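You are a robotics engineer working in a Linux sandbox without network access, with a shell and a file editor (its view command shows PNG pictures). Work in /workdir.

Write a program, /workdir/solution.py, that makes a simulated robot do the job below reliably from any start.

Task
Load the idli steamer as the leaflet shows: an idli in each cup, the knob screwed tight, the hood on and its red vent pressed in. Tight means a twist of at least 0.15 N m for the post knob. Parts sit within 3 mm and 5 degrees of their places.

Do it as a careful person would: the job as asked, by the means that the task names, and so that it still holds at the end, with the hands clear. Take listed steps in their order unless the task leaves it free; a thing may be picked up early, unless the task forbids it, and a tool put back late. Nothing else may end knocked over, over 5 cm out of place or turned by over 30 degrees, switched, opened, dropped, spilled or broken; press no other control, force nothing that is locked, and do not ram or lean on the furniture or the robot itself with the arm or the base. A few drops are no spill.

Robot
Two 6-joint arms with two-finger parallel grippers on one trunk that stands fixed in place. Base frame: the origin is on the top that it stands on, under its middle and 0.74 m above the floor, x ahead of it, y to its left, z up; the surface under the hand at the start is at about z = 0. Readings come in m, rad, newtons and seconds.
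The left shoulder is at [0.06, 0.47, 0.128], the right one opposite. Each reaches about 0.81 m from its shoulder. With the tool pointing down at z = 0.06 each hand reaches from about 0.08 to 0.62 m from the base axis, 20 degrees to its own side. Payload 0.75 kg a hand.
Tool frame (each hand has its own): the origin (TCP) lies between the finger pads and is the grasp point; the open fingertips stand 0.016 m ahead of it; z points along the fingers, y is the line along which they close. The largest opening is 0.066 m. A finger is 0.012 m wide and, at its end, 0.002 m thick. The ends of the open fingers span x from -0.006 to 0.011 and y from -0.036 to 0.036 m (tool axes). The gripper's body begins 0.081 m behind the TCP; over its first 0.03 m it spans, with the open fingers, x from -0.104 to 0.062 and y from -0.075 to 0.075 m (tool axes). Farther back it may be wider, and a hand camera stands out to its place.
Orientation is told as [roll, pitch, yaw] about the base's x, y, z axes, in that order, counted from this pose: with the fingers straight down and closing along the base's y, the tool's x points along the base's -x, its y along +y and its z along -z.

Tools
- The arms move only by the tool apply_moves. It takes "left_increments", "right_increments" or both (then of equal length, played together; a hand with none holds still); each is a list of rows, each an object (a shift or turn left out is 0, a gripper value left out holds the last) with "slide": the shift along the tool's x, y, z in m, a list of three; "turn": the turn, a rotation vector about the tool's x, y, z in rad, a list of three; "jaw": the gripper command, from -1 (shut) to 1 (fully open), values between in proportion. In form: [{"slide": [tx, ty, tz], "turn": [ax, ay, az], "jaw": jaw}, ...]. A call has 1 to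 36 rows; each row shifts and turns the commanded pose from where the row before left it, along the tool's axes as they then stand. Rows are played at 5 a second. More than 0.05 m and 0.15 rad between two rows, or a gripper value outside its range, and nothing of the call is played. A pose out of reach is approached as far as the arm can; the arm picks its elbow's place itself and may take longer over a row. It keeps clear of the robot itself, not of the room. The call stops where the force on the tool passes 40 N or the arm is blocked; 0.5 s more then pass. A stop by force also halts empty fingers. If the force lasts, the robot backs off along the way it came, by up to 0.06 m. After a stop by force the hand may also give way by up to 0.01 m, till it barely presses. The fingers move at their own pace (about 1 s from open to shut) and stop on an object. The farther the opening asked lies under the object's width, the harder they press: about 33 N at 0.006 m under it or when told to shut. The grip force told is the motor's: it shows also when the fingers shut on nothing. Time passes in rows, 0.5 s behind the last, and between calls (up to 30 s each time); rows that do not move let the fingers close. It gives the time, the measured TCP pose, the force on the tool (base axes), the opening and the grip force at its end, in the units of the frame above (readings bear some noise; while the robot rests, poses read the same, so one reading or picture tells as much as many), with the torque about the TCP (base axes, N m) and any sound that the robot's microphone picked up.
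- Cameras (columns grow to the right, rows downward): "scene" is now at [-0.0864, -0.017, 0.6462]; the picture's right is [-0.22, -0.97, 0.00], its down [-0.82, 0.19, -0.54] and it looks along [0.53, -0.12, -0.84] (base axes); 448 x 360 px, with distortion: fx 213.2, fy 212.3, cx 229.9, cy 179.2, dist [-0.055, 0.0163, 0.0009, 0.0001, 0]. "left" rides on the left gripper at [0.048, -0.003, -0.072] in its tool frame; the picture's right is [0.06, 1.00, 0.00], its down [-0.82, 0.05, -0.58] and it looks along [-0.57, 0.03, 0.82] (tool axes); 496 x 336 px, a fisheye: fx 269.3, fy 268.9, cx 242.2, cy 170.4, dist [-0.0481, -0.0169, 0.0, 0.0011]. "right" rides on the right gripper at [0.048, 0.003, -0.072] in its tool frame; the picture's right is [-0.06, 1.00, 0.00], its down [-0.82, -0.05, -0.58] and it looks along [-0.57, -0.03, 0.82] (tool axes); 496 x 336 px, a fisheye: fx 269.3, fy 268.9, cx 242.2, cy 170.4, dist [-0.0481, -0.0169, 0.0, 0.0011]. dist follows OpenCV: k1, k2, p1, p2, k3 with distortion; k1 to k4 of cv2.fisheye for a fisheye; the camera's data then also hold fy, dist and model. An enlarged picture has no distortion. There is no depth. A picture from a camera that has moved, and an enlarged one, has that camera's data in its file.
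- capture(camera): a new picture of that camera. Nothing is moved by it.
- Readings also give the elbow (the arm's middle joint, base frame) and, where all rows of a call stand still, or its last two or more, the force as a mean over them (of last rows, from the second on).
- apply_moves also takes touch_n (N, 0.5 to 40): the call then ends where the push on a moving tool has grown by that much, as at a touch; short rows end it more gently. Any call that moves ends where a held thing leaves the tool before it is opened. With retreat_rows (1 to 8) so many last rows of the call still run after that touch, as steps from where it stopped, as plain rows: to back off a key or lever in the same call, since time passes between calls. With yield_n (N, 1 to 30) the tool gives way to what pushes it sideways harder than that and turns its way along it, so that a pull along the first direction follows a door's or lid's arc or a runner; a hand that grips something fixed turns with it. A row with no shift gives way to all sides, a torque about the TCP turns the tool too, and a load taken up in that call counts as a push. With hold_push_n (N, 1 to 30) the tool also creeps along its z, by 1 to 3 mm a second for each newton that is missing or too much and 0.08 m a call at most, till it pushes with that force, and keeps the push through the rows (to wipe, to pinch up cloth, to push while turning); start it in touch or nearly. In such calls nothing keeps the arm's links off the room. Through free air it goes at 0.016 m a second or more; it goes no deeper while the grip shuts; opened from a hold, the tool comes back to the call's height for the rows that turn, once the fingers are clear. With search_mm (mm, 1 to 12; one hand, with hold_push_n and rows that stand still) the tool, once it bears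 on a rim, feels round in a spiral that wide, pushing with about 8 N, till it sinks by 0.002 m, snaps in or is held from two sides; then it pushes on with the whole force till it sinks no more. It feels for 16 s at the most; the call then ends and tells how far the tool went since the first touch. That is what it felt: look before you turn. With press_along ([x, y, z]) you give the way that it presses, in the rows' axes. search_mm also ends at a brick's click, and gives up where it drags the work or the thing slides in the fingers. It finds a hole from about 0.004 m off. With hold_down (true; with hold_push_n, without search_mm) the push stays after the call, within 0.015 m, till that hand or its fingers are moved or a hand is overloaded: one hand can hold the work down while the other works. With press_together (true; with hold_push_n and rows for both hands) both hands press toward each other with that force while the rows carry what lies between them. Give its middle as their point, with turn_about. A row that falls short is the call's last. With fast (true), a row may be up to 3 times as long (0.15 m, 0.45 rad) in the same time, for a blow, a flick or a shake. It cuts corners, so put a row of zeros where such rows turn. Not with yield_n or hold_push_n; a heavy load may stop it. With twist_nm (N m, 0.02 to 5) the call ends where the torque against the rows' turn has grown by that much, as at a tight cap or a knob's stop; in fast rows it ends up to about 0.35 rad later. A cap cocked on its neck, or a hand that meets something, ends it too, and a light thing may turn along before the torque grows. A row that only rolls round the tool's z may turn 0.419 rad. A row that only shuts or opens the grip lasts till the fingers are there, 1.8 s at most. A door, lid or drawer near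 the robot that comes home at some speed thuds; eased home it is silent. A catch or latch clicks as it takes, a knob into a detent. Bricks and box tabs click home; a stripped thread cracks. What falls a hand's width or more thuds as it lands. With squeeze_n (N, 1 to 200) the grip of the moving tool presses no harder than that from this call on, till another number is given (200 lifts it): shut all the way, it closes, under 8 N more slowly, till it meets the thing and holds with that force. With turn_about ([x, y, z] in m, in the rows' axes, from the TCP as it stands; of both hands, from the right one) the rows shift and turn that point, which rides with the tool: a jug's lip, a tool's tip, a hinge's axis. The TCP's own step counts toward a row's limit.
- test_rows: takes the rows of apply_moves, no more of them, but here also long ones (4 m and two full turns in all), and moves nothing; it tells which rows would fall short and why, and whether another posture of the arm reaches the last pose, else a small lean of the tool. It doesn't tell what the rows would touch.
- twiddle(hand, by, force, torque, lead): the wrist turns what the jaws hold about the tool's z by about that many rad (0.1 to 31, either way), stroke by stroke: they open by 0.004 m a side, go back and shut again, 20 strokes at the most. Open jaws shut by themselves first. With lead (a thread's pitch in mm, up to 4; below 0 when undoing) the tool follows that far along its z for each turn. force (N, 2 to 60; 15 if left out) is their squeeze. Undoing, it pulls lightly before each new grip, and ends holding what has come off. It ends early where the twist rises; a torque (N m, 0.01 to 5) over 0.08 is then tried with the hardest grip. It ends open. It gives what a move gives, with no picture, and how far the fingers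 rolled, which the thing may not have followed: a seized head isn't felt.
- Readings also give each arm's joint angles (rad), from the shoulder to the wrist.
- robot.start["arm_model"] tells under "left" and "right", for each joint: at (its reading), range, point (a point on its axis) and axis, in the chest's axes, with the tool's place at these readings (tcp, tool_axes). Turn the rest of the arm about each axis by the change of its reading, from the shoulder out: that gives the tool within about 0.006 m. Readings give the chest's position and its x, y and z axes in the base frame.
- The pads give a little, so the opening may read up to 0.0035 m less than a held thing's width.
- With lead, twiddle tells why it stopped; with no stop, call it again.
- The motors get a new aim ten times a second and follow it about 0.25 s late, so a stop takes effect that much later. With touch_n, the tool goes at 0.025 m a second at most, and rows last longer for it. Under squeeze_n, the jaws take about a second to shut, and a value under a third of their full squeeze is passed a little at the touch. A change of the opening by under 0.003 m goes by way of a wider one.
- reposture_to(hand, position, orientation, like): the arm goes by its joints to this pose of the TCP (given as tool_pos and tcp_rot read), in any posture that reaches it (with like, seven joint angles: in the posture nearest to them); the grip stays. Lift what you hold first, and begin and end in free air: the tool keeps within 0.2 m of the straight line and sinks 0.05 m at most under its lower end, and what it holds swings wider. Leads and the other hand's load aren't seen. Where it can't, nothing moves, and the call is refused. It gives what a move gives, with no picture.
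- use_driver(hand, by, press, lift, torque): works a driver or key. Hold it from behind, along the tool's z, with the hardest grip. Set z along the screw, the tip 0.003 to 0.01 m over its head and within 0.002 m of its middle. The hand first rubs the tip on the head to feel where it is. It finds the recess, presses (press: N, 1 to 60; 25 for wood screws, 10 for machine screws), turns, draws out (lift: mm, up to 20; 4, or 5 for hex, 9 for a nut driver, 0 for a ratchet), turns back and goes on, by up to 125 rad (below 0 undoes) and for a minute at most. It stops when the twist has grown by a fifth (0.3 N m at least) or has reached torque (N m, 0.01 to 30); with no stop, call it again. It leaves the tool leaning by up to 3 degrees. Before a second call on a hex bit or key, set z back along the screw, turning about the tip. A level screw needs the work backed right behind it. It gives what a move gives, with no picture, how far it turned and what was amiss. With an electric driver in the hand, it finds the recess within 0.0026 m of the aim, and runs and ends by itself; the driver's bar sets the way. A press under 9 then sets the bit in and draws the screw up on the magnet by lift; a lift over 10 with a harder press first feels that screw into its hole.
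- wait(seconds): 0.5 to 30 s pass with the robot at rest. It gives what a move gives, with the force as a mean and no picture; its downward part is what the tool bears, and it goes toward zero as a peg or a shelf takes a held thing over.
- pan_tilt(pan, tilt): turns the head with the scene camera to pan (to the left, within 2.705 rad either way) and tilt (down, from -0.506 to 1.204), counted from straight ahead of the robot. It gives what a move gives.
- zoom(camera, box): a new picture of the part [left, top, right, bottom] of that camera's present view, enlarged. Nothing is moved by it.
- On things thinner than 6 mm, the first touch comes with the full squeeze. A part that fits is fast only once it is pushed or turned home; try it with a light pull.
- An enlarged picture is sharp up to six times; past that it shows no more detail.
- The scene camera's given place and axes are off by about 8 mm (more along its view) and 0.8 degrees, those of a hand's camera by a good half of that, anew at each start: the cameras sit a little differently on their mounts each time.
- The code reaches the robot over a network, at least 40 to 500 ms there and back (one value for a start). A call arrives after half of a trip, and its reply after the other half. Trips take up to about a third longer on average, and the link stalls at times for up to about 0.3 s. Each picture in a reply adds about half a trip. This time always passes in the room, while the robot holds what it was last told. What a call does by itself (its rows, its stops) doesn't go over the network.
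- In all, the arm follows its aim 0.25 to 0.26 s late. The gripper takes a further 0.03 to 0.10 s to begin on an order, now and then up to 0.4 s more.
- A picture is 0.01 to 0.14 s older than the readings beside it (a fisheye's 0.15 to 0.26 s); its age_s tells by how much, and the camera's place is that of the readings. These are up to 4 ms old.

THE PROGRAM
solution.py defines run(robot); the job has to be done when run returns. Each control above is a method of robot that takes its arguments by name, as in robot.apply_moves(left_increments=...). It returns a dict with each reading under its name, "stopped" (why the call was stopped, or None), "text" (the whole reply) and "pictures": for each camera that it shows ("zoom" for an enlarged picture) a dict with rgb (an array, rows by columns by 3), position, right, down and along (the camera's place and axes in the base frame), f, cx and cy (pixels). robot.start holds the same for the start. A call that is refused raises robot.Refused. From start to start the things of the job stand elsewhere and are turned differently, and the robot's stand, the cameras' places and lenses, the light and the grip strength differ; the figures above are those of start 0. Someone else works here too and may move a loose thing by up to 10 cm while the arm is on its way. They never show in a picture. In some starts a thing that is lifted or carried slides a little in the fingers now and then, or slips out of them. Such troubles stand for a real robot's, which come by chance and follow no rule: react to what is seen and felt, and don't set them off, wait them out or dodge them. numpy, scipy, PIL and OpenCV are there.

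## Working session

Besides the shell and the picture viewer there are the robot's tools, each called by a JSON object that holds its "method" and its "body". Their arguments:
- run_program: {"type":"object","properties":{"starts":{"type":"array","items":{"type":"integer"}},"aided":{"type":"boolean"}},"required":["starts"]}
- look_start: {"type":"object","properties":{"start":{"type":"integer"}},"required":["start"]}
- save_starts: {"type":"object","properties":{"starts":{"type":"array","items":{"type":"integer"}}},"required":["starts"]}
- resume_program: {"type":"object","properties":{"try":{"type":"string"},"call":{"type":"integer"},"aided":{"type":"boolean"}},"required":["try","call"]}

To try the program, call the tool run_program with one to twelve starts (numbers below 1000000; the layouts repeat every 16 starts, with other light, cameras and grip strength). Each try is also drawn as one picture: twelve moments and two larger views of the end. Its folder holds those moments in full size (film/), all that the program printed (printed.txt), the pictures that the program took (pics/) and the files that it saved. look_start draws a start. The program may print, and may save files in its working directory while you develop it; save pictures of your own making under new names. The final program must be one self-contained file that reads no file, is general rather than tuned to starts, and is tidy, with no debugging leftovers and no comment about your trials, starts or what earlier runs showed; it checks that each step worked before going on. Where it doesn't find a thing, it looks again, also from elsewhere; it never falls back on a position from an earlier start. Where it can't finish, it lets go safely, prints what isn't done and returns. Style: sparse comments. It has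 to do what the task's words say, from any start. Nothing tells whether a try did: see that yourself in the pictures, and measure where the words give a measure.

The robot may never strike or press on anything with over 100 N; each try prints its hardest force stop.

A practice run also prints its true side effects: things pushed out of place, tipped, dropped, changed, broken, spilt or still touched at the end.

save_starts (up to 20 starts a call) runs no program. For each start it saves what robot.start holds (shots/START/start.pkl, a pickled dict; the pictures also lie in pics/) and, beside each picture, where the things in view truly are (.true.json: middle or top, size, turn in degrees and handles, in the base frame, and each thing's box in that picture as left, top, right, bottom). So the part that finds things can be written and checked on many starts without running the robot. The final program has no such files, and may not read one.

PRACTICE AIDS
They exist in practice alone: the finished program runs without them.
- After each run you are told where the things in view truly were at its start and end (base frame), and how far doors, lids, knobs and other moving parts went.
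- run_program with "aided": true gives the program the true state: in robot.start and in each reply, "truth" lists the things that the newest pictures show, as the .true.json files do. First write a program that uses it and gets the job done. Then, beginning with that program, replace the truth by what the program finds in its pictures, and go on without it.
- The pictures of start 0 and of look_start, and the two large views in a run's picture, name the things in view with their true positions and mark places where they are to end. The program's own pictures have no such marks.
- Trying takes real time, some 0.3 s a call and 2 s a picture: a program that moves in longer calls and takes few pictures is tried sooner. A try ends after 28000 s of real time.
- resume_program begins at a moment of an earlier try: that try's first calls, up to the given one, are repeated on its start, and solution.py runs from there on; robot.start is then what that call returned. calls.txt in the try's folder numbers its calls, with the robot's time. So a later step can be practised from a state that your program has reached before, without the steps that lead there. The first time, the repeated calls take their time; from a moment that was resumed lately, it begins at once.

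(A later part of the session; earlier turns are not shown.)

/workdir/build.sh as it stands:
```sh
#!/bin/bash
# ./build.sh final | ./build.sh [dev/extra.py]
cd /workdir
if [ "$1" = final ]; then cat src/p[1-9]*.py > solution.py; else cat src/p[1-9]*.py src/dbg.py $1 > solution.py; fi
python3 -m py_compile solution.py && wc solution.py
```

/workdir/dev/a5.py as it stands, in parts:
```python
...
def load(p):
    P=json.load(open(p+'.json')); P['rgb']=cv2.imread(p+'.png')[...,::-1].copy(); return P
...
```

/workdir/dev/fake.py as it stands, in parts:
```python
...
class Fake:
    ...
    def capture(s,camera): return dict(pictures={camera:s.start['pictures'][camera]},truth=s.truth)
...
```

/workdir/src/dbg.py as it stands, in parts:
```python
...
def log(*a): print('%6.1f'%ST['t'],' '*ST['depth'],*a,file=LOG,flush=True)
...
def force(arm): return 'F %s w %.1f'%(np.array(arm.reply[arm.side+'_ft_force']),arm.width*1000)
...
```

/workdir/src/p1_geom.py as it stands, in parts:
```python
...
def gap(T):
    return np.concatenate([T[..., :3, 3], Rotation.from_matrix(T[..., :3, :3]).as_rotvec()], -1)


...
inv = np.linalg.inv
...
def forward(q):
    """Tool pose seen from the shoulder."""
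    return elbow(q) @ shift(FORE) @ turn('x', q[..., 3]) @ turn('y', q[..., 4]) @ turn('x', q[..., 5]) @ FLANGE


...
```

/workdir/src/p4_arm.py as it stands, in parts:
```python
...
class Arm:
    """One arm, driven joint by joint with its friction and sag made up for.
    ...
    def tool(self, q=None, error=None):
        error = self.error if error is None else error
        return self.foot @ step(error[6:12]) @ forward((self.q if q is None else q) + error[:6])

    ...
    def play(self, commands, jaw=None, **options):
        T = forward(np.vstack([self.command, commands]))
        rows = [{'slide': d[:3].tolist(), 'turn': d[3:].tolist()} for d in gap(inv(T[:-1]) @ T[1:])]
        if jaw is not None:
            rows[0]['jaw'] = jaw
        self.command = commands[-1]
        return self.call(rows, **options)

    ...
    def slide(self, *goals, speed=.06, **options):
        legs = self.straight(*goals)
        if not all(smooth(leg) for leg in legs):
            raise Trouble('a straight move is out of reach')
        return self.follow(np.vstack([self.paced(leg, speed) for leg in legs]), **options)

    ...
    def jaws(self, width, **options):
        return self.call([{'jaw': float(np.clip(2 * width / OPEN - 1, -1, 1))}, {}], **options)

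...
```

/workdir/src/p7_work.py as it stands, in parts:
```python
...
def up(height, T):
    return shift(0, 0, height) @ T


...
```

```bash
cd /workdir && cat src/dbg.py dev/x1.py dev/sub.py dev/lg dev/dry.py dev/fake.py dev/lib.py; ls runs
```

```text
# ==== dev instrumentation (not in the final file)
import time, traceback, functools, os
LOG=open('dbg.txt','w'); ST=dict(t=0,depth=0,n=0,truth=[],job=None,t0=time.time())
np.set_printoptions(linewidth=220,suppress=True,precision=1)
def log(*a): print('%6.1f'%ST['t'],' '*ST['depth'],*a,file=LOG,flush=True)
def show(cam,fits=(),g=.75):
    im=(255*(np.clip(cam.rgb[...,::-1],0,255)/255.)**g).astype(np.uint8)
    for f in fits:
        for c,X,n,goal,w,rim in f.marks:
            if c is not cam: continue
            uv=cam.project(put(f.T,X))
            for u,r,k in zip(uv,((uv-goal)*n).sum(1),w):
                cv2.circle(im,tuple(int(x) for x in u*8),9,(255,0,255) if k==0 else (255,255,0) if abs(r)<1.5 else (0,0,255),-1,cv2.LINE_AA,3)
    return im
import pickle
REC=dict(calls=[],fits=[],truth=[])
_read=Arm.read
def read(self,reply):
    _read(self,reply)
    if hasattr(self,'command'): REC['calls'].append(dict(call=ST.get('call'),t=ST['t'],side=self.side,q=self.q.copy(),command=self.command.copy(),bias=self.bias.copy(),F=reply[self.side+'_ft_force'],M=reply[self.side+'_moment'],width=self.width,load=self.load and self.load.kind.name,who=[f.name for f in traceback.extract_stack() if f.name!='g'][-7:-1]))
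Arm.read=read
_picture=Arm.picture
def picture(self,points=None):
    cam=_picture(self,points); cam.meta=dict(call=ST.get('call'),last=ST.get('last'),side=self.side,tool=self.tool(),width=self.width,pose=cam.pose); return cam
Arm.picture=picture
_fit=Fit.__init__
def fit_init(self,cams,shape,T,*a,**k):
    _fit(self,cams,shape,T,*a,**k)
    import sys
    who=sys._getframe(1).f_code.co_name
    if who in ('detect','study','find_post','find_fingers') or ST.get('quiet'): return
    ST['n']+=1; name='f%03d_%s'%(ST['n'],who.strip('<>'))
    os.makedirs('fits',exist_ok=True); cv2.imwrite('fits/%s.jpg'%name,show(cams[0],[self]))
    d=gap(inv(T)@self.T)
    REC['fits'].append(dict(name=name,meta=getattr(cams[0],'meta',None),kind=([x.name for x in (DISH,MOULD,CAKE,KNOB,VENT,HOOD) if x.shape is shape]+['post'])[0],guess=T,T=self.T,share=self.share))
    log(name,shape.colour,'share %.2f n %d'%(self.share,self.count),'at',self.T[:3,3]*1000,'moved',(self.T-T)[:3,3]*1000,'lean %.1f turned %.1f'%(np.degrees(lean(self.T)),np.degrees(d[5])))
Fit.__init__=fit_init
def name_of(a):
    return a.kind.name+str((a.place*1000).round()) if isinstance(a,Thing) else a.side if isinstance(a,Arm) else str((a[:3,3]*1000).round(1)) if getattr(a,'shape',0)==(4,4) else ''
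def traced(cls,name,after=None):
    f=getattr(cls,name)
    @functools.wraps(f)
    def g(self,*a,**k):
        if after is None: log('>',name,*[name_of(x) for x in a])
        ST['depth']+=1
        try: r=f(self,*a,**k)
        except Trouble as e:
            if not getattr(e,'seen',0): log('!! TROUBLE',e); e.seen=1
            raise
        finally: ST['depth']-=1
        if after: log(name,after(self,r,*a,**k))
        return r
    setattr(cls,name,g)
def force(arm): return 'F %s w %.1f'%(np.array(arm.reply[arm.side+'_ft_force']),arm.width*1000)
def off(arm,T): return 'off %s %s'%((arm.tool()@arm.grip-T)[:3,3]*1000,np.degrees(gap(arm.tool()@arm.grip@inv(T))[3:]))
def pose(T): return 'at %s yaw %.0f tilt %.0f'%(T[:3,3]*1000,np.degrees(np.arctan2(-T[0,1],T[1,1])),np.degrees(np.arctan2(-T[2,0],-T[2,2])))
for n in [n for c in (Job,Hands) for n in vars(c) if n in 'stack_mould fill_cup make_room screw_knob put_hood press_vent recover take relay set_down inspect thread bring release'.split()]+['calibrate','survey']: traced(Job,n)
traced(Job,'aim',lambda s,r,arm,T,*a,**k: off(arm,T)+' '+force(arm))
traced(Job,'lower',lambda s,r,arm,T,*a,**k: 'to %.1f '%(T[2,3]*1000)+off(arm,T)+' '+force(arm))
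traced(Job,'go',lambda s,r,arm,T,*a,**k: arm.side+' '+pose(T)+' off %s'%((arm.tool()-T)[:3,3]*1000))
traced(Job,'look_at_load',lambda s,r,arm,*a,**k: '%s middle in tool %s rot %s '%(r,put(arm.grip,arm.load.kind.middle)*1000,np.degrees(np.arctan2(arm.grip[:2,2],-arm.grip[2,2])))+force(arm))
class Spy:
    def __init__(s,r): s.r=r; s.start=r.start; s.Refused=r.Refused
    def __getattr__(s,name):
        f=getattr(s.r,name)
        def g(**k):
            r=f(**k); ST['t']=r.get('time_s',ST['t'])
            if r.get('truth'): ST['truth']=r['truth']
            extra=[l for l in r['text'].split('\n') if not l.startswith(('left_','right_','time_s','chest','head pan'))] if name not in('capture','zoom','pan_tilt') else []
            extra=[l for l in extra if not l.startswith('Played')]
            ST['call']=ST.get('call',0)+1; ST['last']=name
            extra=[l for l in extra if l.strip() and not l.startswith(('stopped: no','truth')) and 'joints allow' not in l]
            if extra or r.get('stopped'): log('  ##',name,r.get('stopped'),'|'.join(extra)[:300])
            if r.get('truth'): REC['truth'].append((ST['call'],r['truth']))
            return r
        return g
_run=run
def run(robot):
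    try: DEV(Spy(robot))
    except Exception: log(traceback.format_exc()); print('EXC',traceback.format_exc()[-300:])
    pickle.dump(REC,open('rec.pkl','wb'))
    log('end; real %.0f s'%(time.time()-ST['t0']))
DEV=_run
def DEV(robot):
    job=Job(robot); arm=job.right
    for action in [job.calibrate,job.make_room]+[job.stack_mould]*3+[job.screw_knob,job.put_hood,job.press_vent]: job.attempt(action)
    # does the vent hold? pull it by 6 mm and see whether the hood follows
    vent,hood=job.one(VENT),job.one(HOOD)
    G=arm.tool()@shift(0,0,.04); arm.jaws(.04); arm.slide(G); arm.jaws(0); G=arm.tool()
    for h in (.004,.009,.014):
        arm.slide(up(h,G),free=False); r=robot.capture(camera='scene'); log('pull',h,(arm.tool()-G)[:3,3]*1000,force(arm),[(t['name'],t['centre']) for t in r.get('truth',[]) if t['name'] in ('steam vent','steamer hood')])
    arm.slide(G,free=False); arm.jaws(.04); arm.slide(back(G,.04))
    job.park(arm)
def sub(p,*pairs):
    p='/workdir/src/'+p; s=open(p).read()
    for a,b in pairs:
        assert s.count(a)==1,(p,a,s.count(a))
        s=s.replace(a,b)
    open(p,'w').write(s)
def redef(p,head,text):
    """Replaces the def that starts with head (up to the next def/class of the same or less depth)."""
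    import re
    p='/workdir/src/'+p; s=open(p).read(); assert s.count(head)==1,(head,s.count(head))
    i=s.index(head); ind=len(head)-len(head.lstrip(' ')); m=re.search(r'\n\n+(?= {0,%d}\S)'%ind,re.sub(r'(?s)""".*?"""',lambda m:'x'*len(m.group(0)),s[i:]))
    j=i+m.start() if m else len(s.rstrip('\n'))
    open(p,'w').write(s[:i]+text.strip('\n')+s[j:])
#!/bin/bash
# lg run start pattern [lines]
awk -v p="$3" '$0~p{f=1} f' /workdir/runs/$1_start$2/dbg.txt | grep -v -E "f[0-9]*_look_at_load|> (release|bring|thread|inspect)|None [a-z]* joints allow[^|]*$" | cut -c1-${5:-170} | head -${4:-40}
"""Dry run of the plan on saved layouts: perception stubbed by the truth."""
import sys,os,pickle,json,glob,types,time
sys.path[:0]=['/workdir','/workdir/dev']; os.makedirs('/workdir/tmp/dry'+sys.argv[1],exist_ok=True); os.chdir('/workdir/tmp/dry'+sys.argv[1])
exec(''.join(open(f).read() for f in sorted(glob.glob('/workdir/src/p[1-9]*.py'))+['/workdir/src/dbg.py']))
import fake
S=types.SimpleNamespace(**globals())
NAMES={'steamer dish':DISH,'idli mould':MOULD,'idli':CAKE,'post knob':KNOB,'steam vent':VENT,'steamer hood':HOOD}
LX=[.565,.545,.545,.515,.59,.59,.535,.555,.565,.525,.585,.515,.52,.59,.555,.52]
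LY=[-.2,-.14,-.06,-.04,-.07,-.11,-.06,-.07,-.1,-.05,-.11,-.05,-.04,-.1,-.07,-.06]
def dry(s):
    f=fake.Fake(s,S); job=Job(f); f.calls=0; worst=[9,None]
    def calibrate():
        for c in ('scene','left','right'):
            for t in json.load(open(f'/workdir/shots/{s}/pics/000_{c}.true.json'))['things']:
                k=NAMES[t['name']]; T=shift(*t['centre'][:2],max(t['foot_top_z'][0],0))@turn('z',rad(t['yaw']+90))@shift(.0049 if k is MOULD else 0)
                if not any(norm(T[:3,3]-U.place)<.005 for U in job.things): job.things.append(Thing(k,T))
        job.leaflets=[(LX[s],LY[s]-.4,LY[s]),(LX[s],.27,.8)]; job.pad=0; job.marks=[1]
        P=grid([.25,-.03,0],(.2,.27),.021); job.bare=np.c_[P[:,:2],P[:,0]*0+.2]
        for a in job.arms: f.T[a.side]=PARK[a.side].copy()
        for a in job.arms: a.read(f.reply()); a.resync()
    job.calibrate=calibrate
    def survey():
        for a in job.arms: job.park(a)
        for t in job.things: t.missing=False
    job.survey=survey
    job.look=lambda *a,**k: True; job.resight=lambda *a,**k: True
    job.look_at_load=lambda arm: job.check_grip(arm) or True
    for name in ('locate_hood','check_cups','verify'): setattr(job,name,lambda *a,**k: True)
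    move=f.apply_moves
    def apply_moves(**k):
        f.calls+=1; r=move(**k); ST['t']=f.t
        for a in job.arms:
            if f.w[a.side]<.001:
                near=min(job.things,key=lambda t:norm(put(t.T,t.kind.middle)-put(f.T[a.side],[0,0,t.kind.depth]))); f.w[a.side]=near.kind.width-.001
        return f.reply()
    f.apply_moves=apply_moves
    def twiddle(**k): f.w['right']=.036; return dict(f.reply(),stopped='twist')
    f.twiddle=twiddle; t0=time.time(); out='ok'
    try:
        for action in job.steps(): action()
        job.park(job.right)
    except Trouble as e: out='%s: %s'%(action.__name__,e)
    print(s,out,'robot %.0f s, %d calls, cpu %.0f s'%(f.t,f.calls,time.time()-t0),flush=True)
SLIDING*=0
for s in map(int,sys.argv[2:]): log('=====',s); dry(s)
"""Kinematic stand-in for the robot, to catch slips in the code before a run."""
import pickle,json,numpy as np
from scipy.spatial.transform import Rotation as Ro
class Fake:
    class Refused(Exception): pass
    def __init__(s,n,S):
        s.S=S; s.start=pickle.load(open(f'/workdir/shots/{n}/start.pkl','rb')); s.t=0
        s.truth=json.load(open(f'/workdir/shots/{n}/pics/000_scene.true.json'))['things']; s.start['truth']=s.truth
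        s.T={}; s.w={'left':.066,'right':.066}
        for h in s.w:
            T=S.shift(*s.start[h+'_tool_pos']); T[:3,:3]=Ro.from_euler('xyz',s.start[h+'_tcp_rot']).as_matrix(); s.T[h]=T@S.DOWN
    def reply(s):
        r=dict(stopped=None,text='',time_s=s.t,truth=s.truth)
        for h,T in s.T.items():
            q=s.S.inverse(s.S.shift(*-s.S.SHOULDER[h])@T)*([-1,1,1,-1,1,-1] if h=='left' else 1)
            r.update({h+'_tool_pos':T[:3,3],h+'_tcp_rot':Ro.from_matrix((T@s.S.DOWN)[:3,:3]).as_euler('xyz'),h+'_joint angles':np.insert(q,2,0),h+'_width':s.w[h],h+'_grasp_force':0,h+'_ft_force':[0,0,0],h+'_moment':[0,0,0]})
        return r
    def apply_moves(s,**k):
        for h in s.T:
            for row in k.get(h+'_increments',[]):
                d=np.r_[row.get('slide',[0,0,0]),row.get('turn',[0,0,0])]; assert np.linalg.norm(d[:3])<.05 and np.linalg.norm(d[3:])<.15,d
                s.T[h]=s.T[h]@s.S.step(d); s.t+=.2
                if 'jaw' in row: s.w[h]=.033*(row['jaw']+1)
        s.t+=.6; return s.reply()
    def pan_tilt(s,**k): return s.reply()
    def capture(s,camera): return dict(pictures={camera:s.start['pictures'][camera]},truth=s.truth)
    def zoom(s,camera,box): return dict(pictures={'zoom':s.start['pictures'][camera]},truth=s.truth)
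import sys,pickle,time; sys.path[:0]=['/workdir','/workdir/dev']
import glob
exec(''.join(open(f).read() for f in sorted(glob.glob('/workdir/src/p[1-6]*.py'))))
from view import mont, scatter
np.set_printoptions(linewidth=200,suppress=True,precision=2)
NAMES={'steamer dish':DISH,'idli mould':MOULD,'idli':CAKE,'post knob':KNOB,'steam vent':VENT,'steamer hood':HOOD}
def true_things(truth):
    return [(NAMES[t['name']],shift(*t['centre'][:2],max(t['foot_top_z'][0],0))@turn('z',rad(t['yaw']+90))@shift(.0049 if t['name']=='idli mould' else 0),t) for t in truth if t['name'] in NAMES]
def show(cam,fits=(),up=1,g=.75,blind=True):
    im=(255*(np.clip(cam.rgb[...,::-1],0,255)/255.)**g).astype(np.uint8)
    if blind: im[cv2.morphologyEx(cam.blind,cv2.MORPH_GRADIENT,np.ones((2,2),np.uint8))>0]=(0,200,255)
    im=cv2.resize(im,None,fx=up,fy=up,interpolation=cv2.INTER_CUBIC)
    for f in fits:
        for c,X,n,goal,w,rim in f.marks:
            if c is not cam: continue
            uv=cam.project(put(f.T,X))
            for u,r,k in zip(uv,((uv-goal)*n).sum(1),w):
                cv2.circle(im,tuple(int(x) for x in ((u+.5)*up-.5)*8),8,(255,0,255) if k==0 else (255,255,0) if abs(r)<1.2 else (0,0,255),-1,cv2.LINE_AA,3)
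    return im
002_start1
003_start0
004_start0
005_start0
005_start6
006_start6
007_start6
008_start16
008_start18
008_start19
008_start21
008_start25
008_start28
009_start0
009_start19
009_start6
010_start19
010_start21
010_start28
010_start6
```

```bash
cd /workdir && ls runs/010_start19 runs/010_start19/film | head -60; dev/lg 010 19 screw_knob 60 330
```

```text
runs/010_start19:
calls.txt
dbg.txt
film
film.png
fits
pics
printed.txt
rec.pkl
solution.py

runs/010_start19/film:
00_0s.png
01_25s.png
02_46s.png
03_69s.png
04_101s.png
05_130s.png
06_155s.png
07_193s.png
08_243s.png
09_426s.png
10_581s.png
11_605s.png
 253.2  > screw_knob
 253.2   > take right knob[ 483. -145.    0.]  
 259.2    go right at [ 483.  -145.3   72. ] yaw -49 tilt -0 off [2.1 3.3 4.2]
 259.2    f027_look green share 0.76 n 80 at [ 483.5 -146.2   -2.5] moved [ 0.4  0.5 -2.5] lean 0.1 turned 0.0
 271.4    look_at_load True middle in tool [-0.6  0.  13.4] rot [0.7 0.3] F [ 5.8  3.6 -0.2] w 27.5
 277.5    go right at [ 343.9 -116.   217.8] yaw 52 tilt -1 off [ 1.3 -1.9 -3.6]
 277.5    look_at_load True middle in tool [-0.6  0.  13.4] rot [0.7 0.3] F [4.1 5.4 1.2] w 27.5
 277.5   f032_resight orange share 1.00 n 183 at [ 344.3 -115.3  104.5] moved [ 0.2  0.3 -0.1] lean 0.0 turned -0.1
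 280.9   aim off [-0.2 -0.   1. ] [-0. -0. -0.] F [-1.3 -1.3 -0.3] w 27.5
 282.9   lower to 151.3 off [ 0.6 -0.4  1. ] [-0.1 -0.3  0. ] F [2.1 2.8 0.1] w 27.5
 349.6     ## twiddle None fingers rolled: 15.184|strokes: 6
 426.0     ## twiddle None fingers rolled: 7.679|strokes: 4
 493.9     ## twiddle None fingers rolled: 12.392|strokes: 5
 498.0   f033_look green share 0.41 n 59 at [ 341.1 -116.6  145.9] moved [-3.1 -1.2 -0.6] lean 0.0 turned 0.0
 498.0  > put_hood
 505.2    go right at [ 292.9 -140.7  131.6] yaw 26 tilt 25 off [-0.7  1.2  1.2]
 505.2    f034_resight green share 0.81 n 63 at [ 336.4 -113.1   -0.6] moved [-7.9  2.2 -1.3] lean 0.1 turned 0.0
 505.2   > take right hood[461.  53.   0.]  
 509.9    go right at [435.1  16.6 222.4] yaw 55 tilt 40 off [ 0.5 -1.4 -1.9]
 509.9    f035_look green share 0.75 n 99 at [458.3  53.2  -0.7] moved [ 0.7  0.9 -0.7] lean 0.0 turned -0.0
 520.1    look_at_load True middle in tool [0.4 0.1 8.4] rot [-39.5   0.2] F [-4.2 -5.5 -2.5] w 29.7
 525.5    go right at [ 333.5 -117.1  362.1] yaw 53 tilt 40 off [-0.8 -0.1 -0.4]
 525.5    look_at_load True middle in tool [0.3 0.1 8.5] rot [-39.5   0.2] F [2.2 3.5 0.5] w 29.7
 534.2   aim off [ 0.2 -0.7 -0.4] [ 0.   0.1 -0. ] F [ 1.1  1.5 -2.7] w 29.7
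 534.2   look_at_load True middle in tool [0.3 0.1 8.5] rot [-39.5   0.1] F [ 1.1  1.5 -2.7] w 29.7
 539.9   aim off [ 0.5 -0.  -0.4] [-0.3 -0.2  0.5] F [-1.2 -1.6 -2.6] w 29.7
 542.0   lower to 19.9 off [0.2 1.1 1.9] [ 0.4 -0.3  0. ] F [ 0.2 -0.2  5. ] w 29.7
 546.1   f042_resight green share 0.85 n 100 at [ 336.2 -113.    21.4] moved [-0.2  0.   0.5] lean 0.1 turned 0.0
 546.1  > press_vent
 546.1   > take right vent[ 90. -27.   0.]  
 550.4    go right at [ 95.4 -47.2  75.3] yaw 105 tilt 20 off [ 2.1  3.1 -0.2]
 550.4    f043_look red share 0.91 n 68 at [ 89.5 -25.4  -0.8] moved [ 0.1 -0.5 -0.8] lean 0.1 turned -0.0
 560.7    look_at_load True middle in tool [ 0.8  0.1 11. ] rot [-21.8   0.3] F [ 0.5  0.6 -3.5] w 24.6
 565.6    go right at [ 334.  -115.6  254.9] yaw 53 tilt 22 off [-2.6 -2.8  1.5]
 565.6    look_at_load True middle in tool [ 0.8  0.3 10.9] rot [-22.2   0.6] F [-3.  -2.8 -2.5] w 24.7
 565.6   f048_resight green share 0.52 n 100 at [ 335.1 -113.4   20.9] moved [-0.8 -0.4 -0.5] lean 0.2 turned 0.0
 575.2    aim off [ 0.6 -0.1 -0.7] [-0.5 -0.2 -0.5] F [1.6 1.2 0.1] w 24.7
 576.8       ## apply_moves None right joints allow a turn about the tool's z of: [2.967, -2.967]|heard: snap
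 576.8    lower to 189.4 off [-0.9 -0.2 -0.2] [0.  0.2 0.4] F [2.3 2.7 3.2] w 24.7
 578.1   lower to 182.7 off [-0.4  0.6  6.4] [ 0.5 -0.5  0.5] F [-0.9 -0.8 11.4] w 24.7
 580.5   lower to 172.7 off [ 0.3  1.7 16.4] [ 1.6 -1.4  0.4] F [-3.4 -5.  19.8] w 24.8
 583.6   lower to 157.7 off [ 1.7  3.5 31.5] [ 2.9 -2.4  0.3] F [-7.6 -8.6 32. ] w 24.7
 584.8   lower to 187.7 off [0.3 0.8 1.4] [0.1 0.  0.1] F [-2.3 -1.5  0. ] w 24.7
 588.1   f049_look red share 0.69 n 74 at [ 336.4 -112.3  188.1] moved [0.4 0.6 0.4] lean 0.0 turned -0.0
 593.8    ## apply_moves None right joints allow a turn about the tool's z of: [2.967, -2.967]|heard: pop
 593.8  pull 0.004 [-0.5  0.   3.1] F [0.7 0.4 0.9] w 24.7 [('steamer hood', [0.339, -0.114, 0.11]), ('steam vent', [0.339, -0.113, 0.204])]
 594.9  pull 0.009 [-0.2 -0.1  5.8] F [ 0.6  0.2 -0.7] w 24.7 [('steamer hood', [0.339, -0.114, 0.11]), ('steam vent', [0.339, -0.113, 0.207])]
 595.9  pull 0.014 [-0.3 -0.1 11. ] F [ 0.5 -0.2 -1.7] w 24.7 [('steamer hood', [0.339, -0.114, 0.11]), ('steam vent', [0.339, -0.113, 0.212])]
 605.0  go right at [ 300. -470.  300.] yaw -0 tilt -0 off [-3.6  1.5 -1.8]
 605.0  end; real 432 s
```

View /workdir/start0/pics/000_scene.png

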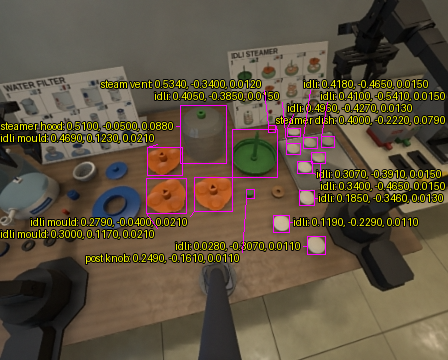

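View /workdir/runs/010_start19/film.png

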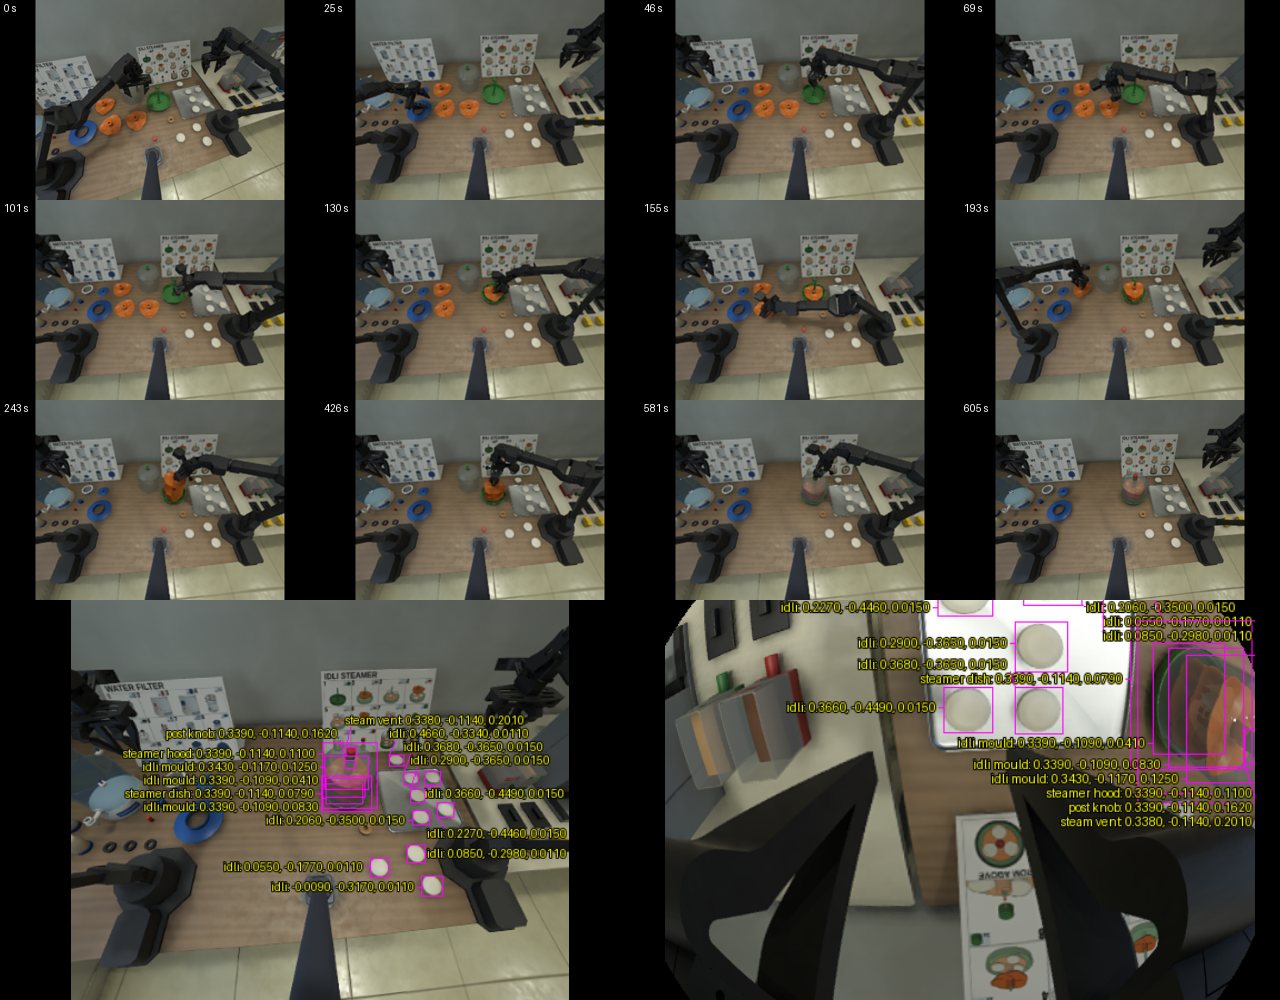

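```bash
cd /workdir && cat runs/010_start19/printed.txt; grep -n -i twiddle runs/010_start19/calls.txt; python3 - <<'E'
import pickle,numpy as np
R=pickle.load(open('runs/010_start19/rec.pkl','rb'))
for c,tr in R['truth']:
    d=[t for t in tr if t['name'] in('steamer dish','post knob')]
    if c>150: print(c,[(t['name'],t['centre'],t['yaw']) for t in d])
print(R['truth'][-1][1][0])
E
```

```text
155:155 349.6 s twiddle
156:156 426.0 s twiddle
157:157 493.9 s twiddle
151 [('steamer dish', [0.347, -0.118, 0.079], -90.0), ('post knob', [0.347, -0.121, 0.203], 11.0)]
152 [('steamer dish', [0.347, -0.118, 0.079], -90.0), ('post knob', [0.346, -0.119, 0.175], 11.0)]
153 [('steamer dish', [0.347, -0.118, 0.079], -90.0), ('post knob', [0.346, -0.119, 0.175], 11.0)]
154 [('steamer dish', [0.347, -0.118, 0.079], -90.0), ('post knob', [0.346, -0.119, 0.166], 11.0)]
155 [('steamer dish', [0.325, -0.114, 0.079], -71.0), ('post knob', [0.326, -0.114, 0.163], -140.0)]
156 [('steamer dish', [0.34, -0.115, 0.079], 104.0), ('post knob', [0.34, -0.115, 0.162], 144.0)]
157 [('steamer dish', [0.338, -0.115, 0.079], 177.0), ('post knob', [0.338, -0.115, 0.162], -149.0)]
158 [('steamer dish', [0.338, -0.115, 0.079], 177.0), ('post knob', [0.338, -0.115, 0.162], -149.0)]
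159 [('steamer dish', [0.338, -0.115, 0.079], 177.0), ('post knob', [0.338, -0.115, 0.162], -149.0)]
160 [('steamer dish', [0.338, -0.115, 0.079], 177.0), ('post knob', [0.338, -0.115, 0.162], -149.0)]
161 [('steamer dish', [0.338, -0.115, 0.079], 177.0), ('post knob', [0.338, -0.115, 0.162], -149.0)]
162 [('steamer dish', [0.338, -0.115, 0.079], 177.0), ('post knob', [0.338, -0.115, 0.162], -149.0)]
163 [('steamer dish', [0.338, -0.115, 0.079], 177.0), ('post knob', [0.338, -0.115, 0.162], -149.0)]
164 [('steamer dish', [0.338, -0.115, 0.079], 177.0), ('post knob', [0.338, -0.115, 0.162], -149.0)]
165 [('steamer dish', [0.338, -0.115, 0.079], 177.0), ('post knob', [0.338, -0.115, 0.162], -149.0)]
166 [('steamer dish', [0.338, -0.115, 0.079], 177.0), ('post knob', [0.338, -0.115, 0.162], -149.0)]
167 [('steamer dish', [0.338, -0.115, 0.079], 177.0), ('post knob', [0.338, -0.115, 0.162], -149.0)]
168 [('steamer dish', [0.338, -0.115, 0.079], 177.0), ('post knob', [0.338, -0.115, 0.162], -149.0)]
169 [('steamer dish', [0.338, -0.115, 0.079], 177.0), ('post knob', [0.338, -0.115, 0.162], -149.0)]
170 [('steamer dish', [0.338, -0.115, 0.079], 177.0), ('post knob', [0.338, -0.115, 0.162], -149.0)]
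171 [('steamer dish', [0.338, -0.115, 0.079], 177.0), ('post knob', [0.338, -0.115, 0.162], -149.0)]
172 [('steamer dish', [0.338, -0.115, 0.079], 177.0), ('post knob', [0.338, -0.115, 0.162], -149.0)]
173 [('steamer dish', [0.338, -0.115, 0.079], 177.0), ('post knob', [0.338, -0.115, 0.162], -149.0)]
174 [('steamer dish', [0.338, -0.115, 0.079], 177.0), ('post knob', [0.338, -0.115, 0.162], -149.0)]
175 [('steamer dish', [0.338, -0.115, 0.079], 177.0), ('post knob', [0.338, -0.115, 0.162], -149.0)]
176 [('steamer dish', [0.338, -0.115, 0.079], 177.0), ('post knob', [0.338, -0.115, 0.162], -149.0)]
177 [('steamer dish', [0.338, -0.115, 0.079], 177.0), ('post knob', [0.338, -0.115, 0.162], -149.0)]
178 [('steamer dish', [0.338, -0.115, 0.079], 177.0), ('post knob', [0.338, -0.115, 0.162], -149.0)]
179 [('steamer dish', [0.338, -0.115, 0.079], 177.0), ('post knob', [0.338, -0.115, 0.162], -149.0)]
180 [('steamer dish', [0.338, -0.115, 0.079], 177.0), ('post knob', [0.338, -0.115, 0.162], -149.0)]
181 [('steamer dish', [0.338, -0.115, 0.079], 177.0), ('post knob', [0.338, -0.115, 0.162], -149.0)]
182 [('steamer dish', [0.338, -0.115, 0.079], 177.0), ('post knob', [0.338, -0.115, 0.162], -149.0)]
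183 [('steamer dish', [0.338, -0.115, 0.079], 177.0), ('post knob', [0.338, -0.115, 0.162], -149.0)]
184 [('steamer dish', [0.338, -0.115, 0.079], 177.0), ('post knob', [0.338, -0.115, 0.162], -149.0)]
185 [('steamer dish', [0.338, -0.115, 0.079], 177.0), ('post knob', [0.338, -0.115, 0.162], -149.0)]
186 [('steamer dish', [0.338, -0.115, 0.079], 177.0), ('post knob', [0.338, -0.115, 0.162], -149.0)]
187 [('steamer dish', [0.338, -0.115, 0.079], 177.0), ('post knob', [0.338, -0.115, 0.162], -149.0)]
188 [('steamer dish', [0.338, -0.115, 0.079], 177.0), ('post knob', [0.338, -0.115, 0.162], -149.0)]
189 [('steamer dish', [0.338, -0.115, 0.079], 177.0), ('post knob', [0.338, -0.115, 0.162], -149.0)]
190 [('steamer dish', [0.338, -0.115, 0.079], 177.0), ('post knob', [0.338, -0.115, 0.162], -149.0)]
191 [('steamer dish', [0.338, -0.115, 0.079], 177.0), ('post knob', [0.338, -0.115, 0.162], -149.0)]
192 [('steamer dish', [0.338, -0.115, 0.079], 177.0), ('post knob', [0.338, -0.115, 0.162], -149.0)]
193 [('steamer dish', [0.338, -0.115, 0.079], 177.0), ('post knob', [0.338, -0.115, 0.162], -149.0)]
194 [('steamer dish', [0.338, -0.115, 0.079], 177.0), ('post knob', [0.338, -0.115, 0.162], -149.0)]
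195 [('steamer dish', [0.338, -0.115, 0.079], 177.0), ('post knob', [0.338, -0.115, 0.162], -149.0)]
196 [('steamer dish', [0.338, -0.115, 0.079], 177.0), ('post knob', [0.338, -0.115, 0.162], -149.0)]
197 [('steamer dish', [0.338, -0.115, 0.079], 177.0), ('post knob', [0.338, -0.115, 0.162], -149.0)]
198 [('steamer dish', [0.338, -0.115, 0.079], 177.0), ('post knob', [0.338, -0.115, 0.162], -149.0)]
199 [('steamer dish', [0.338, -0.115, 0.079], 177.0), ('post knob', [0.338, -0.115, 0.162], -149.0)]
200 [('steamer dish', [0.338, -0.115, 0.079], 177.0), ('post knob', [0.338, -0.115, 0.162], -149.0)]
201 [('steamer dish', [0.338, -0.115, 0.079], 177.0), ('post knob', [0.338, -0.115, 0.162], -149.0)]
202 [('steamer dish', [0.338, -0.115, 0.079], 177.0), ('post knob', [0.338, -0.115, 0.162], -149.0)]
203 [('steamer dish', [0.338, -0.115, 0.079], 177.0), ('post knob', [0.338, -0.115, 0.162], -149.0)]
204 [('steamer dish', [0.338, -0.115, 0.079], 177.0), ('post knob', [0.338, -0.115, 0.162], -149.0)]
205 [('steamer dish', [0.338, -0.115, 0.079], 177.0), ('post knob', [0.338, -0.115, 0.162], -149.0)]
206 [('steamer dish', [0.338, -0.115, 0.079], 177.0), ('post knob', [0.338, -0.115, 0.162], -149.0)]
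207 [('steamer dish', [0.338, -0.115, 0.079], 177.0), ('post knob', [0.338, -0.115, 0.162], -149.0)]
208 [('steamer dish', [0.338, -0.115, 0.079], 177.0), ('post knob', [0.338, -0.115, 0.162], -149.0)]
209 [('steamer dish', [0.338, -0.115, 0.079], 177.0), ('post knob', [0.338, -0.115, 0.162], -149.0)]
210 [('steamer dish', [0.338, -0.115, 0.079], 177.0), ('post knob', [0.338, -0.115, 0.162], -149.0)]
211 [('steamer dish', [0.338, -0.115, 0.079], 177.0), ('post knob', [0.338, -0.115, 0.162], -149.0)]
212 [('steamer dish', [0.338, -0.115, 0.079], 177.0), ('post knob', [0.338, -0.115, 0.162], -149.0)]
213 [('steamer dish', [0.338, -0.115, 0.079], 177.0), ('post knob', [0.338, -0.115, 0.162], -149.0)]
214 [('steamer dish', [0.339, -0.114, 0.079], 177.0), ('post knob', [0.339, -0.114, 0.162], -149.0)]
215 [('steamer dish', [0.339, -0.114, 0.079], 177.0), ('post knob', [0.339, -0.114, 0.162], -149.0)]
216 [('steamer dish', [0.339, -0.114, 0.079], 177.0), ('post knob', [0.339, -0.114, 0.162], -149.0)]
217 [('steamer dish', [0.339, -0.114, 0.079], 177.0), ('post knob', [0.339, -0.114, 0.162], -149.0)]
218 [('steamer dish', [0.339, -0.114, 0.079], 177.0), ('post knob', [0.339, -0.114, 0.162], -149.0)]
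219 [('steamer dish', [0.339, -0.114, 0.079], 177.0), ('post knob', [0.339, -0.114, 0.162], -149.0)]
220 [('steamer dish', [0.339, -0.114, 0.079], 177.0), ('post knob', [0.339, -0.114, 0.162], -149.0)]
221 [('steamer dish', [0.339, -0.114, 0.079], 177.0), ('post knob', [0.339, -0.114, 0.162], -149.0)]
222 [('steamer dish', [0.339, -0.114, 0.079], 177.0), ('post knob', [0.339, -0.114, 0.162], -149.0)]
223 [('steamer dish', [0.339, -0.114, 0.079], 177.0), ('post knob', [0.339, -0.114, 0.162], -149.0)]
224 [('steamer dish', [0.339, -0.114, 0.079], 177.0), ('post knob', [0.339, -0.114, 0.162], -149.0)]
225 [('steamer dish', [0.339, -0.114, 0.079], 177.0), ('post knob', [0.339, -0.114, 0.162], -149.0)]
226 [('steamer dish', [0.339, -0.114, 0.079], 177.0), ('post knob', [0.339, -0.114, 0.162], -149.0)]
227 [('steamer dish', [0.339, -0.114, 0.079], 177.0), ('post knob', [0.339, -0.114, 0.162], -149.0)]
228 [('steamer dish', [0.339, -0.114, 0.079], 177.0), ('post knob', [0.339, -0.114, 0.162], -149.0)]
229 [('steamer dish', [0.339, -0.114, 0.079], 177.0), ('post knob', [0.339, -0.114, 0.162], -149.0)]
230 [('steamer dish', [0.339, -0.114, 0.079], 177.0), ('post knob', [0.339, -0.114, 0.162], -149.0)]
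231 [('steamer dish', [0.339, -0.114, 0.079], 177.0), ('post knob', [0.339, -0.114, 0.162], -149.0)]
{'name': 'steamer dish', 'centre': [0.339, -0.114, 0.079], 'size': [0.178, 0.178, 0.157], 'yaw': 177.0, 'tilt': 0, 'foot_top_z': [0.0, 0.157]}
```

```bash
cd /workdir && cat > dev/g1.py <<'E'
import sys; sys.path.insert(0,'/workdir/dev')
from lib import *
np.set_printoptions(precision=3)
def jac(q):
    T=forward(q); return np.array([np.r_[(forward(q+d*1e-5)-T)[:3,3],gap(forward(q+d*1e-5)@inv(T))[3:]]/1e-5 for d in np.eye(6)]).T
for run in ['009_start0','010_start19','010_start6','010_start21']:
    R=pickle.load(open(f'/workdir/runs/{run}/rec.pkl','rb'))
    C=[c for c in R['calls'] if c['side']=='right' and 'screw_knob' not in c['who'][-1:]]
    tau=np.array([jac(c['q']).T@np.r_[c['F'],c['M']] for c in C]); lead=np.array([c['command']-c['q'] for c in C]); bias=np.array([c['bias'] for c in C])
    # successive differences between near postures
    dq=np.array([np.abs(a['q']-b['q']).max() for a,b in zip(C,C[1:])])
    k=dq<.05
    dt,dl=np.diff(tau,axis=0)[k],np.diff(lead,axis=0)[k]
    K=-(dt*dl).sum(0)/(dl*dl).sum(0)
    print(run,k.sum(),'K',K,'res',(dt+K*dl).std(0),'corr',np.array([np.corrcoef(dt[:,i],dl[:,i])[0,1] for i in range(6)]))
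    print('   tau std',tau.std(0),'mean',tau.mean(0))
E
python3 dev/g1.py; dev/lg 009 0 screw_knob 14 250; grep -n twiddle runs/009_start0/calls.txt
```

```text
 588.6  > screw_knob
 588.6   > take right knob[ 251. -160.    0.]  
 592.4    go right at [ 251.4 -160.1   72. ] yaw 36 tilt -0 off [ 0.6 -2.5  3.5]
 592.4    f091_look green share 0.81 n 80 at [ 250.6 -158.8   -1.2] moved [-0.1 -0.4 -1.2] lean 0.1 turned 0.0
 604.4    look_at_load True middle in tool [-2.2 -0.4 12. ] rot [1.8 0. ] F [-0.7  0.5 -3.2] w 27.5
 608.3    go right at [ 403.8 -216.8  218.3] yaw 38 tilt -2 off [-0.5  2.3  2.7]
 608.3    look_at_load True middle in tool [-5.  -0.7 15.3] rot [2.9 0. ] F [-3.3 -2.7 -2.3] w 27.4
 608.3   f096_resight orange share 0.81 n 185 at [ 405.4 -215.2  105. ] moved [-0.1  0.9 -0.6] lean 0.3 turned -0.0
 616.5   aim off [0.1 0.5 0.5] [ 0.3 -0.  -0.2] F [ 2.3 -0.1  1. ] w 27.4
 618.5   lower to 152.6 off [-0.1 -0.3 -0.5] [-0.1  0.1  0.1] F [0.1 0.3 2. ] w 27.4
 641.5     ## twiddle the grip shut on nothing fingers rolled: 2.618|strokes: 2|stopped: the grip shut on nothing
 645.2   f097_look green share 0.07 n 80 at [ 406.7 -214.9  147. ] moved [1.4 0.4 0. ] lean 0.0 turned 0.0
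 645.2  > put_hood
 649.6    go right at [ 336.3 -229.2  148. ] yaw 11 tilt 25 off [-0.7  0.5 -0.1]
382:382 641.5 s twiddleTraceback (most recent call last):
  File "/workdir/dev/g1.py", line 7, in <module>
    R=pickle.load(open(f'/workdir/runs/{run}/rec.pkl','rb'))
                  ~~~~^^^^^^^^^^^^^^^^^^^^^^^^^^^^^^^^^^^^^
FileNotFoundError: [Errno 2] No such file or directory: '/workdir/runs/009_start0/rec.pkl'
```

```bash
cd /workdir && sed -i "s/'009_start0',//" dev/g1.py && python3 dev/g1.py
```

```text
010_start19 80 K [ 25.976 104.502 141.313   0.015   6.766   1.576] res [0.434 1.238 0.907 0.133 0.555 0.032] corr [-0.119 -0.566 -0.722 -0.001 -0.053 -0.328]
   tau std [0.298 1.701 1.324 0.097 0.472 0.027] mean [ 0.022 -0.263 -0.069 -0.005  0.068 -0.002]
010_start6 78 K [ 31.692  90.226 123.415  -2.492  -0.811   1.127] res [0.413 1.17  0.723 0.1   0.434 0.041] corr [-0.146 -0.491 -0.722  0.113  0.007 -0.138]
   tau std [0.317 1.686 1.331 0.092 0.476 0.028] mean [ 0.009 -0.183  0.093 -0.005  0.152 -0.001]
010_start21 48 K [ 18.533  43.708 146.453   5.676  15.966  -0.431] res [0.324 0.588 0.711 0.09  0.516 0.042] corr [-0.121 -0.415 -0.621 -0.318 -0.124  0.067]
   tau std [0.26  0.671 0.748 0.096 0.406 0.033] mean [-0.002 -0.09   0.046 -0.019  0.069 -0.001]
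```

```bash
cd /workdir && cat > dev/g2.py <<'E'
import sys; sys.path.insert(0,'/workdir/dev')
from lib import *
np.set_printoptions(precision=2)
def jac(q):
    T=forward(q); return np.array([np.r_[(forward(q+d*1e-5)-T)[:3,3],gap(forward(q+d*1e-5)@inv(T))[3:]]/1e-5 for d in np.eye(6)]).T
for run in ['010_start19','010_start6']:
    R=pickle.load(open(f'/workdir/runs/{run}/rec.pkl','rb'))
    C=[c for c in R['calls'] if c['side']=='right' and c['load']=='vent'][-8:]
    for c in C:
        tau=-jac(c['q']).T@np.r_[c['F'],c['M']]; print(c['call'],'tau',tau,'lead',(c['command']-c['q'])*1000,'bias',c['bias']*1000,c['F'])
E
python3 dev/g2.py
```

```text
208 tau [-0.07  0.37  0.65 -0.07  0.22 -0.01] lead [ 5.2  -0.12 -6.89 -1.49  5.83 -5.71] bias [ 5.42 -0.58 -6.77 -0.56 10.68 -3.29] [0.7, 1.1, 1.4]
209 tau [-0.17  0.01  0.08 -0.06 -0.01  0.  ] lead [ 5.5  -1.08 -6.15  0.61  1.36 -3.85] bias [ 5.42 -0.58 -6.77  1.24 10.68 -3.29] [-0.1, 0.5, 0.3]
210 tau [ 0.22 -0.18  0.39  0.08  0.34  0.  ] lead [ 5.33  0.35 -9.59 -1.77 10.02 -5.13] bias [ 5.42 -0.58 -6.77 -1.65  8.68 -1.93] [1.6, 1.2, 0.1]
211 tau [0.13 0.96 1.78 0.2  0.74 0.02] lead [ 4.92 -7.38 -1.3  -2.58  6.3   1.22] bias [ 5.42 -0.58 -6.77  0.72 11.71 -5.92] [2.3, 2.7, 3.2]
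212 tau [-0.05  4.85  3.71  0.08  0.33  0.01] lead [ 7.41 16.61  5.51 -5.67  5.56  6.12] bias [ 5.42 -0.58 -6.77  0.72 11.71 -5.92] [-0.9, -0.8, 11.4]
213 tau [0.23 8.99 5.89 0.27 0.14 0.04] lead [ 4.12 32.4  12.82 -3.43  6.97  2.3 ] bias [ 5.42 -0.58 -6.77  0.72 11.71 -5.92] [-3.4, -5.0, 19.8]
214 tau [-0.22 14.93  9.51  0.16  0.32  0.05] lead [ 1.96 51.97 30.91  0.39 -1.19  0.18] bias [ 5.42 -0.58 -6.77  0.72 11.71 -5.92] [-7.6, -8.6, 32.0]
215 tau [-0.45  0.48 -0.3  -0.15 -0.24  0.05] lead [ 3.62  4.94 -6.05 -4.69 10.18 -0.58] bias [ 5.42 -0.58 -6.77  0.72 11.71 -5.92] [-2.3, -1.5, 0.0]
221 tau [-0.54 -0.48 -0.31 -0.24  0.08 -0.01] lead [-2.22 -3.71 -2.13  4.73 -8.47 -7.35] bias [-2.39  7.01 -3.19  5.28 -5.61 -6.54] [-0.9, 0.8, -1.3]
222 tau [-0.48 -0.45 -0.81 -0.19 -0.36  0.01] lead [-2.17  5.61 -7.46  5.43 -4.95 -4.63] bias [-2.39  5.01 -3.19  5.28 -5.61 -5.36] [-2.0, -0.9, -1.6]
223 tau [-0.5  -0.66  0.04 -0.19  0.42  0.03] lead [-2.6   5.73 -0.41  5.41 -4.64 -3.09] bias [-2.39  5.01 -1.77  5.28 -5.61 -5.36] [0.4, 2.2, -1.2]
224 tau [ 0.1   0.7   1.92  0.08  1.09 -0.01] lead [ -0.41  -2.33   5.46   1.92 -12.14  -3.58] bias [-2.39  5.01 -5.23  5.28 -5.61 -5.52] [3.5, 4.2, 2.8]
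225 tau [-0.08  3.59  3.36 -0.04  0.66  0.01] lead [ -1.63  12.88  12.41   5.27 -15.77  -6.11] bias [-2.39  5.01 -5.23  5.28 -5.61 -5.52] [1.6, 2.3, 9.0]
226 tau [-0.01  7.77  5.75 -0.03  0.48 -0.01] lead [ 0.7  41.2  11.36  5.1  -6.51 -5.66] bias [-2.39  5.01 -5.23  5.28 -5.61 -5.52] [-0.3, -0.3, 17.6]
227 tau [-0.09 15.97 10.    0.03 -0.1   0.02] lead [  1.3   60.26  30.98   4.02 -15.62  -1.21] bias [-2.39  5.01 -5.23  5.28 -5.61 -5.52] [-5.4, -6.6, 33.9]
228 tau [ 0.07 -0.49 -1.22  0.   -0.5   0.01] lead [ -0.14  21.2  -15.14   1.6    2.36  -3.1 ] bias [-2.39  5.01 -5.23  5.28 -5.61 -5.52] [-2.0, -2.9, -2.4]
```

```bash
cd /workdir && cat > dev/x2.py <<'E'
STIFF=np.array([43,265,227,10,37,10.4])
def jac(q):
    T=forward(q); return np.array([np.r_[(forward(q+d*1e-5)-T)[:3,3],gap(forward(q+d*1e-5)@inv(T))[3:]]/1e-5 for d in np.eye(6)]).T
def DEV(robot):
    robot.start['pictures']={'right':robot.capture(camera='right')['pictures']['right']}
    arm=Arm(robot,'right')
    c=[c for c in pickle.load(open('/workdir/runs/010_start19/rec.pkl','rb'))['calls'] if c['call']==154][-1]
    arm.command,arm.bias=c['command'],c['bias']
    def say(tag):
        r=arm.reply; log(tag,'q6 %.2f'%arm.q[5],'lead6 %.0f'%((arm.command-arm.q)[5]*1000),'Mz %.3f'%r['right_moment'][2],force(arm),'tcp',arm.tool()[:3,3]*1000,[(t['centre'],t['yaw']) for t in ST['truth'] if t['name'] in('steamer dish','post knob')])
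    say('start')
    press=jac(arm.q)[:3].T@[0,0,-9]/STIFF
    e6=np.eye(6)[5]
    for stroke in range(5):
        base=arm.command.copy()
        arm.play(np.array([base+press*u for u in (.3,.6,1,1)])); say('pressed')
        while arm.command[5]<2.3:
            ok=arm.play(arm.command+np.outer(np.arange(1,7)*.1,e6),twist_nm=.3); say('turn')
            if not ok: return
        base[5]=arm.q[5]
        arm.play(np.array([base+press*u for u in (.6,.3,0,0)])); say('eased')
        arm.jaws(.04)
        base=arm.command+jac(arm.q)[:3].T@[0,0,0]
        n=int((arm.command[5]+2.6)/.4)
        arm.play(arm.command-np.outer(np.arange(1,n+1)*.4,e6)); say('back')
        arm.slide(up(-.002,arm.tool()))
        arm.jaws(0,squeeze_n=20); say('shut')
E
./build.sh dev/x2.py
```

```text
 1530  9446 76830 solution.py
```

{"method": "resume_program", "body": {"try": "010_start19", "call": 154, "aided": true}}

```text
start 19: the program ran to its end; ended at 383 s after 56 calls; force stops 0; side effects: id knob is still touched; picture: runs/011_start19/film.png
truly, at the start (base frame, m): steamer dish middle [0.345, -0.12, 0.079], turned -91.0 degrees; idli mould middle [0.242, 0.058, 0.021], turned -89.0 degrees; idli middle [0.206, -0.35, 0.015], turned -96.0 degrees; idli middle [0.366, -0.449, 0.015], turned 34.0 degrees; idli middle [0.055, -0.177, 0.011], turned 95.0 degrees; idli mould middle [0.25, 0.217, 0.021], turned -55.0 degrees; idli middle [0.085, -0.298, 0.011], turned 143.0 degrees; idli middle [0.29, -0.365, 0.015], turned -90.0 degrees; idli middle [0.227, -0.446, 0.015], turned 25.0 degrees; idli mould middle [0.419, 0.264, 0.021], turned -98.0 degrees; idli middle [-0.009, -0.317, 0.011], turned 121.0 degrees; idli middle [0.368, -0.365, 0.015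], turned -90.0 degrees; idli middle [0.466, -0.334, 0.011], turned 35.0 degrees; steamer hood middle [0.46, 0.05, 0.088], turned -90.0 degrees; post knob middle [0.484, -0.147, 0.011], turned -91.0 degrees; steam vent middle [0.092, -0.028, 0.012], turned -61.0 degrees
truly, at the end (base frame, m): steamer dish middle [0.36, -0.142, 0.082], turned -119.0 degrees; idli mould middle [0.355, -0.138, 0.045], turned -120.0 degrees; idli middle [0.206, -0.35, 0.015], turned -96.0 degrees; idli middle [0.366, -0.449, 0.015], turned 34.0 degrees; idli middle [0.055, -0.177, 0.011], turned 95.0 degrees; idli mould middle [0.355, -0.14, 0.087], turned -120.0 degrees; idli middle [0.085, -0.298, 0.011], turned 143.0 degrees; idli middle [0.29, -0.365, 0.015], turned -90.0 degrees; idli middle [0.227, -0.446, 0.015], turned 25.0 degrees; idli mould middle [0.365, -0.142, 0.129], turned 120.0 degrees; idli middle [-0.009, -0.317, 0.011], turned 121.0 degrees; idli middle [0.368, -0.365, 0.015], turned -90.0 degrees; idli middle [0.466, -0.334, 0.011], turned 35.0 degrees; steamer hood middle [0.46, 0.05, 0.088], turned -90.0 degrees; post knob middle [0.361, -0.145, 0.165], turned -179.0 degrees; steam vent middle [0.092, -0.028, 0.012], turned -61.0 degrees
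```

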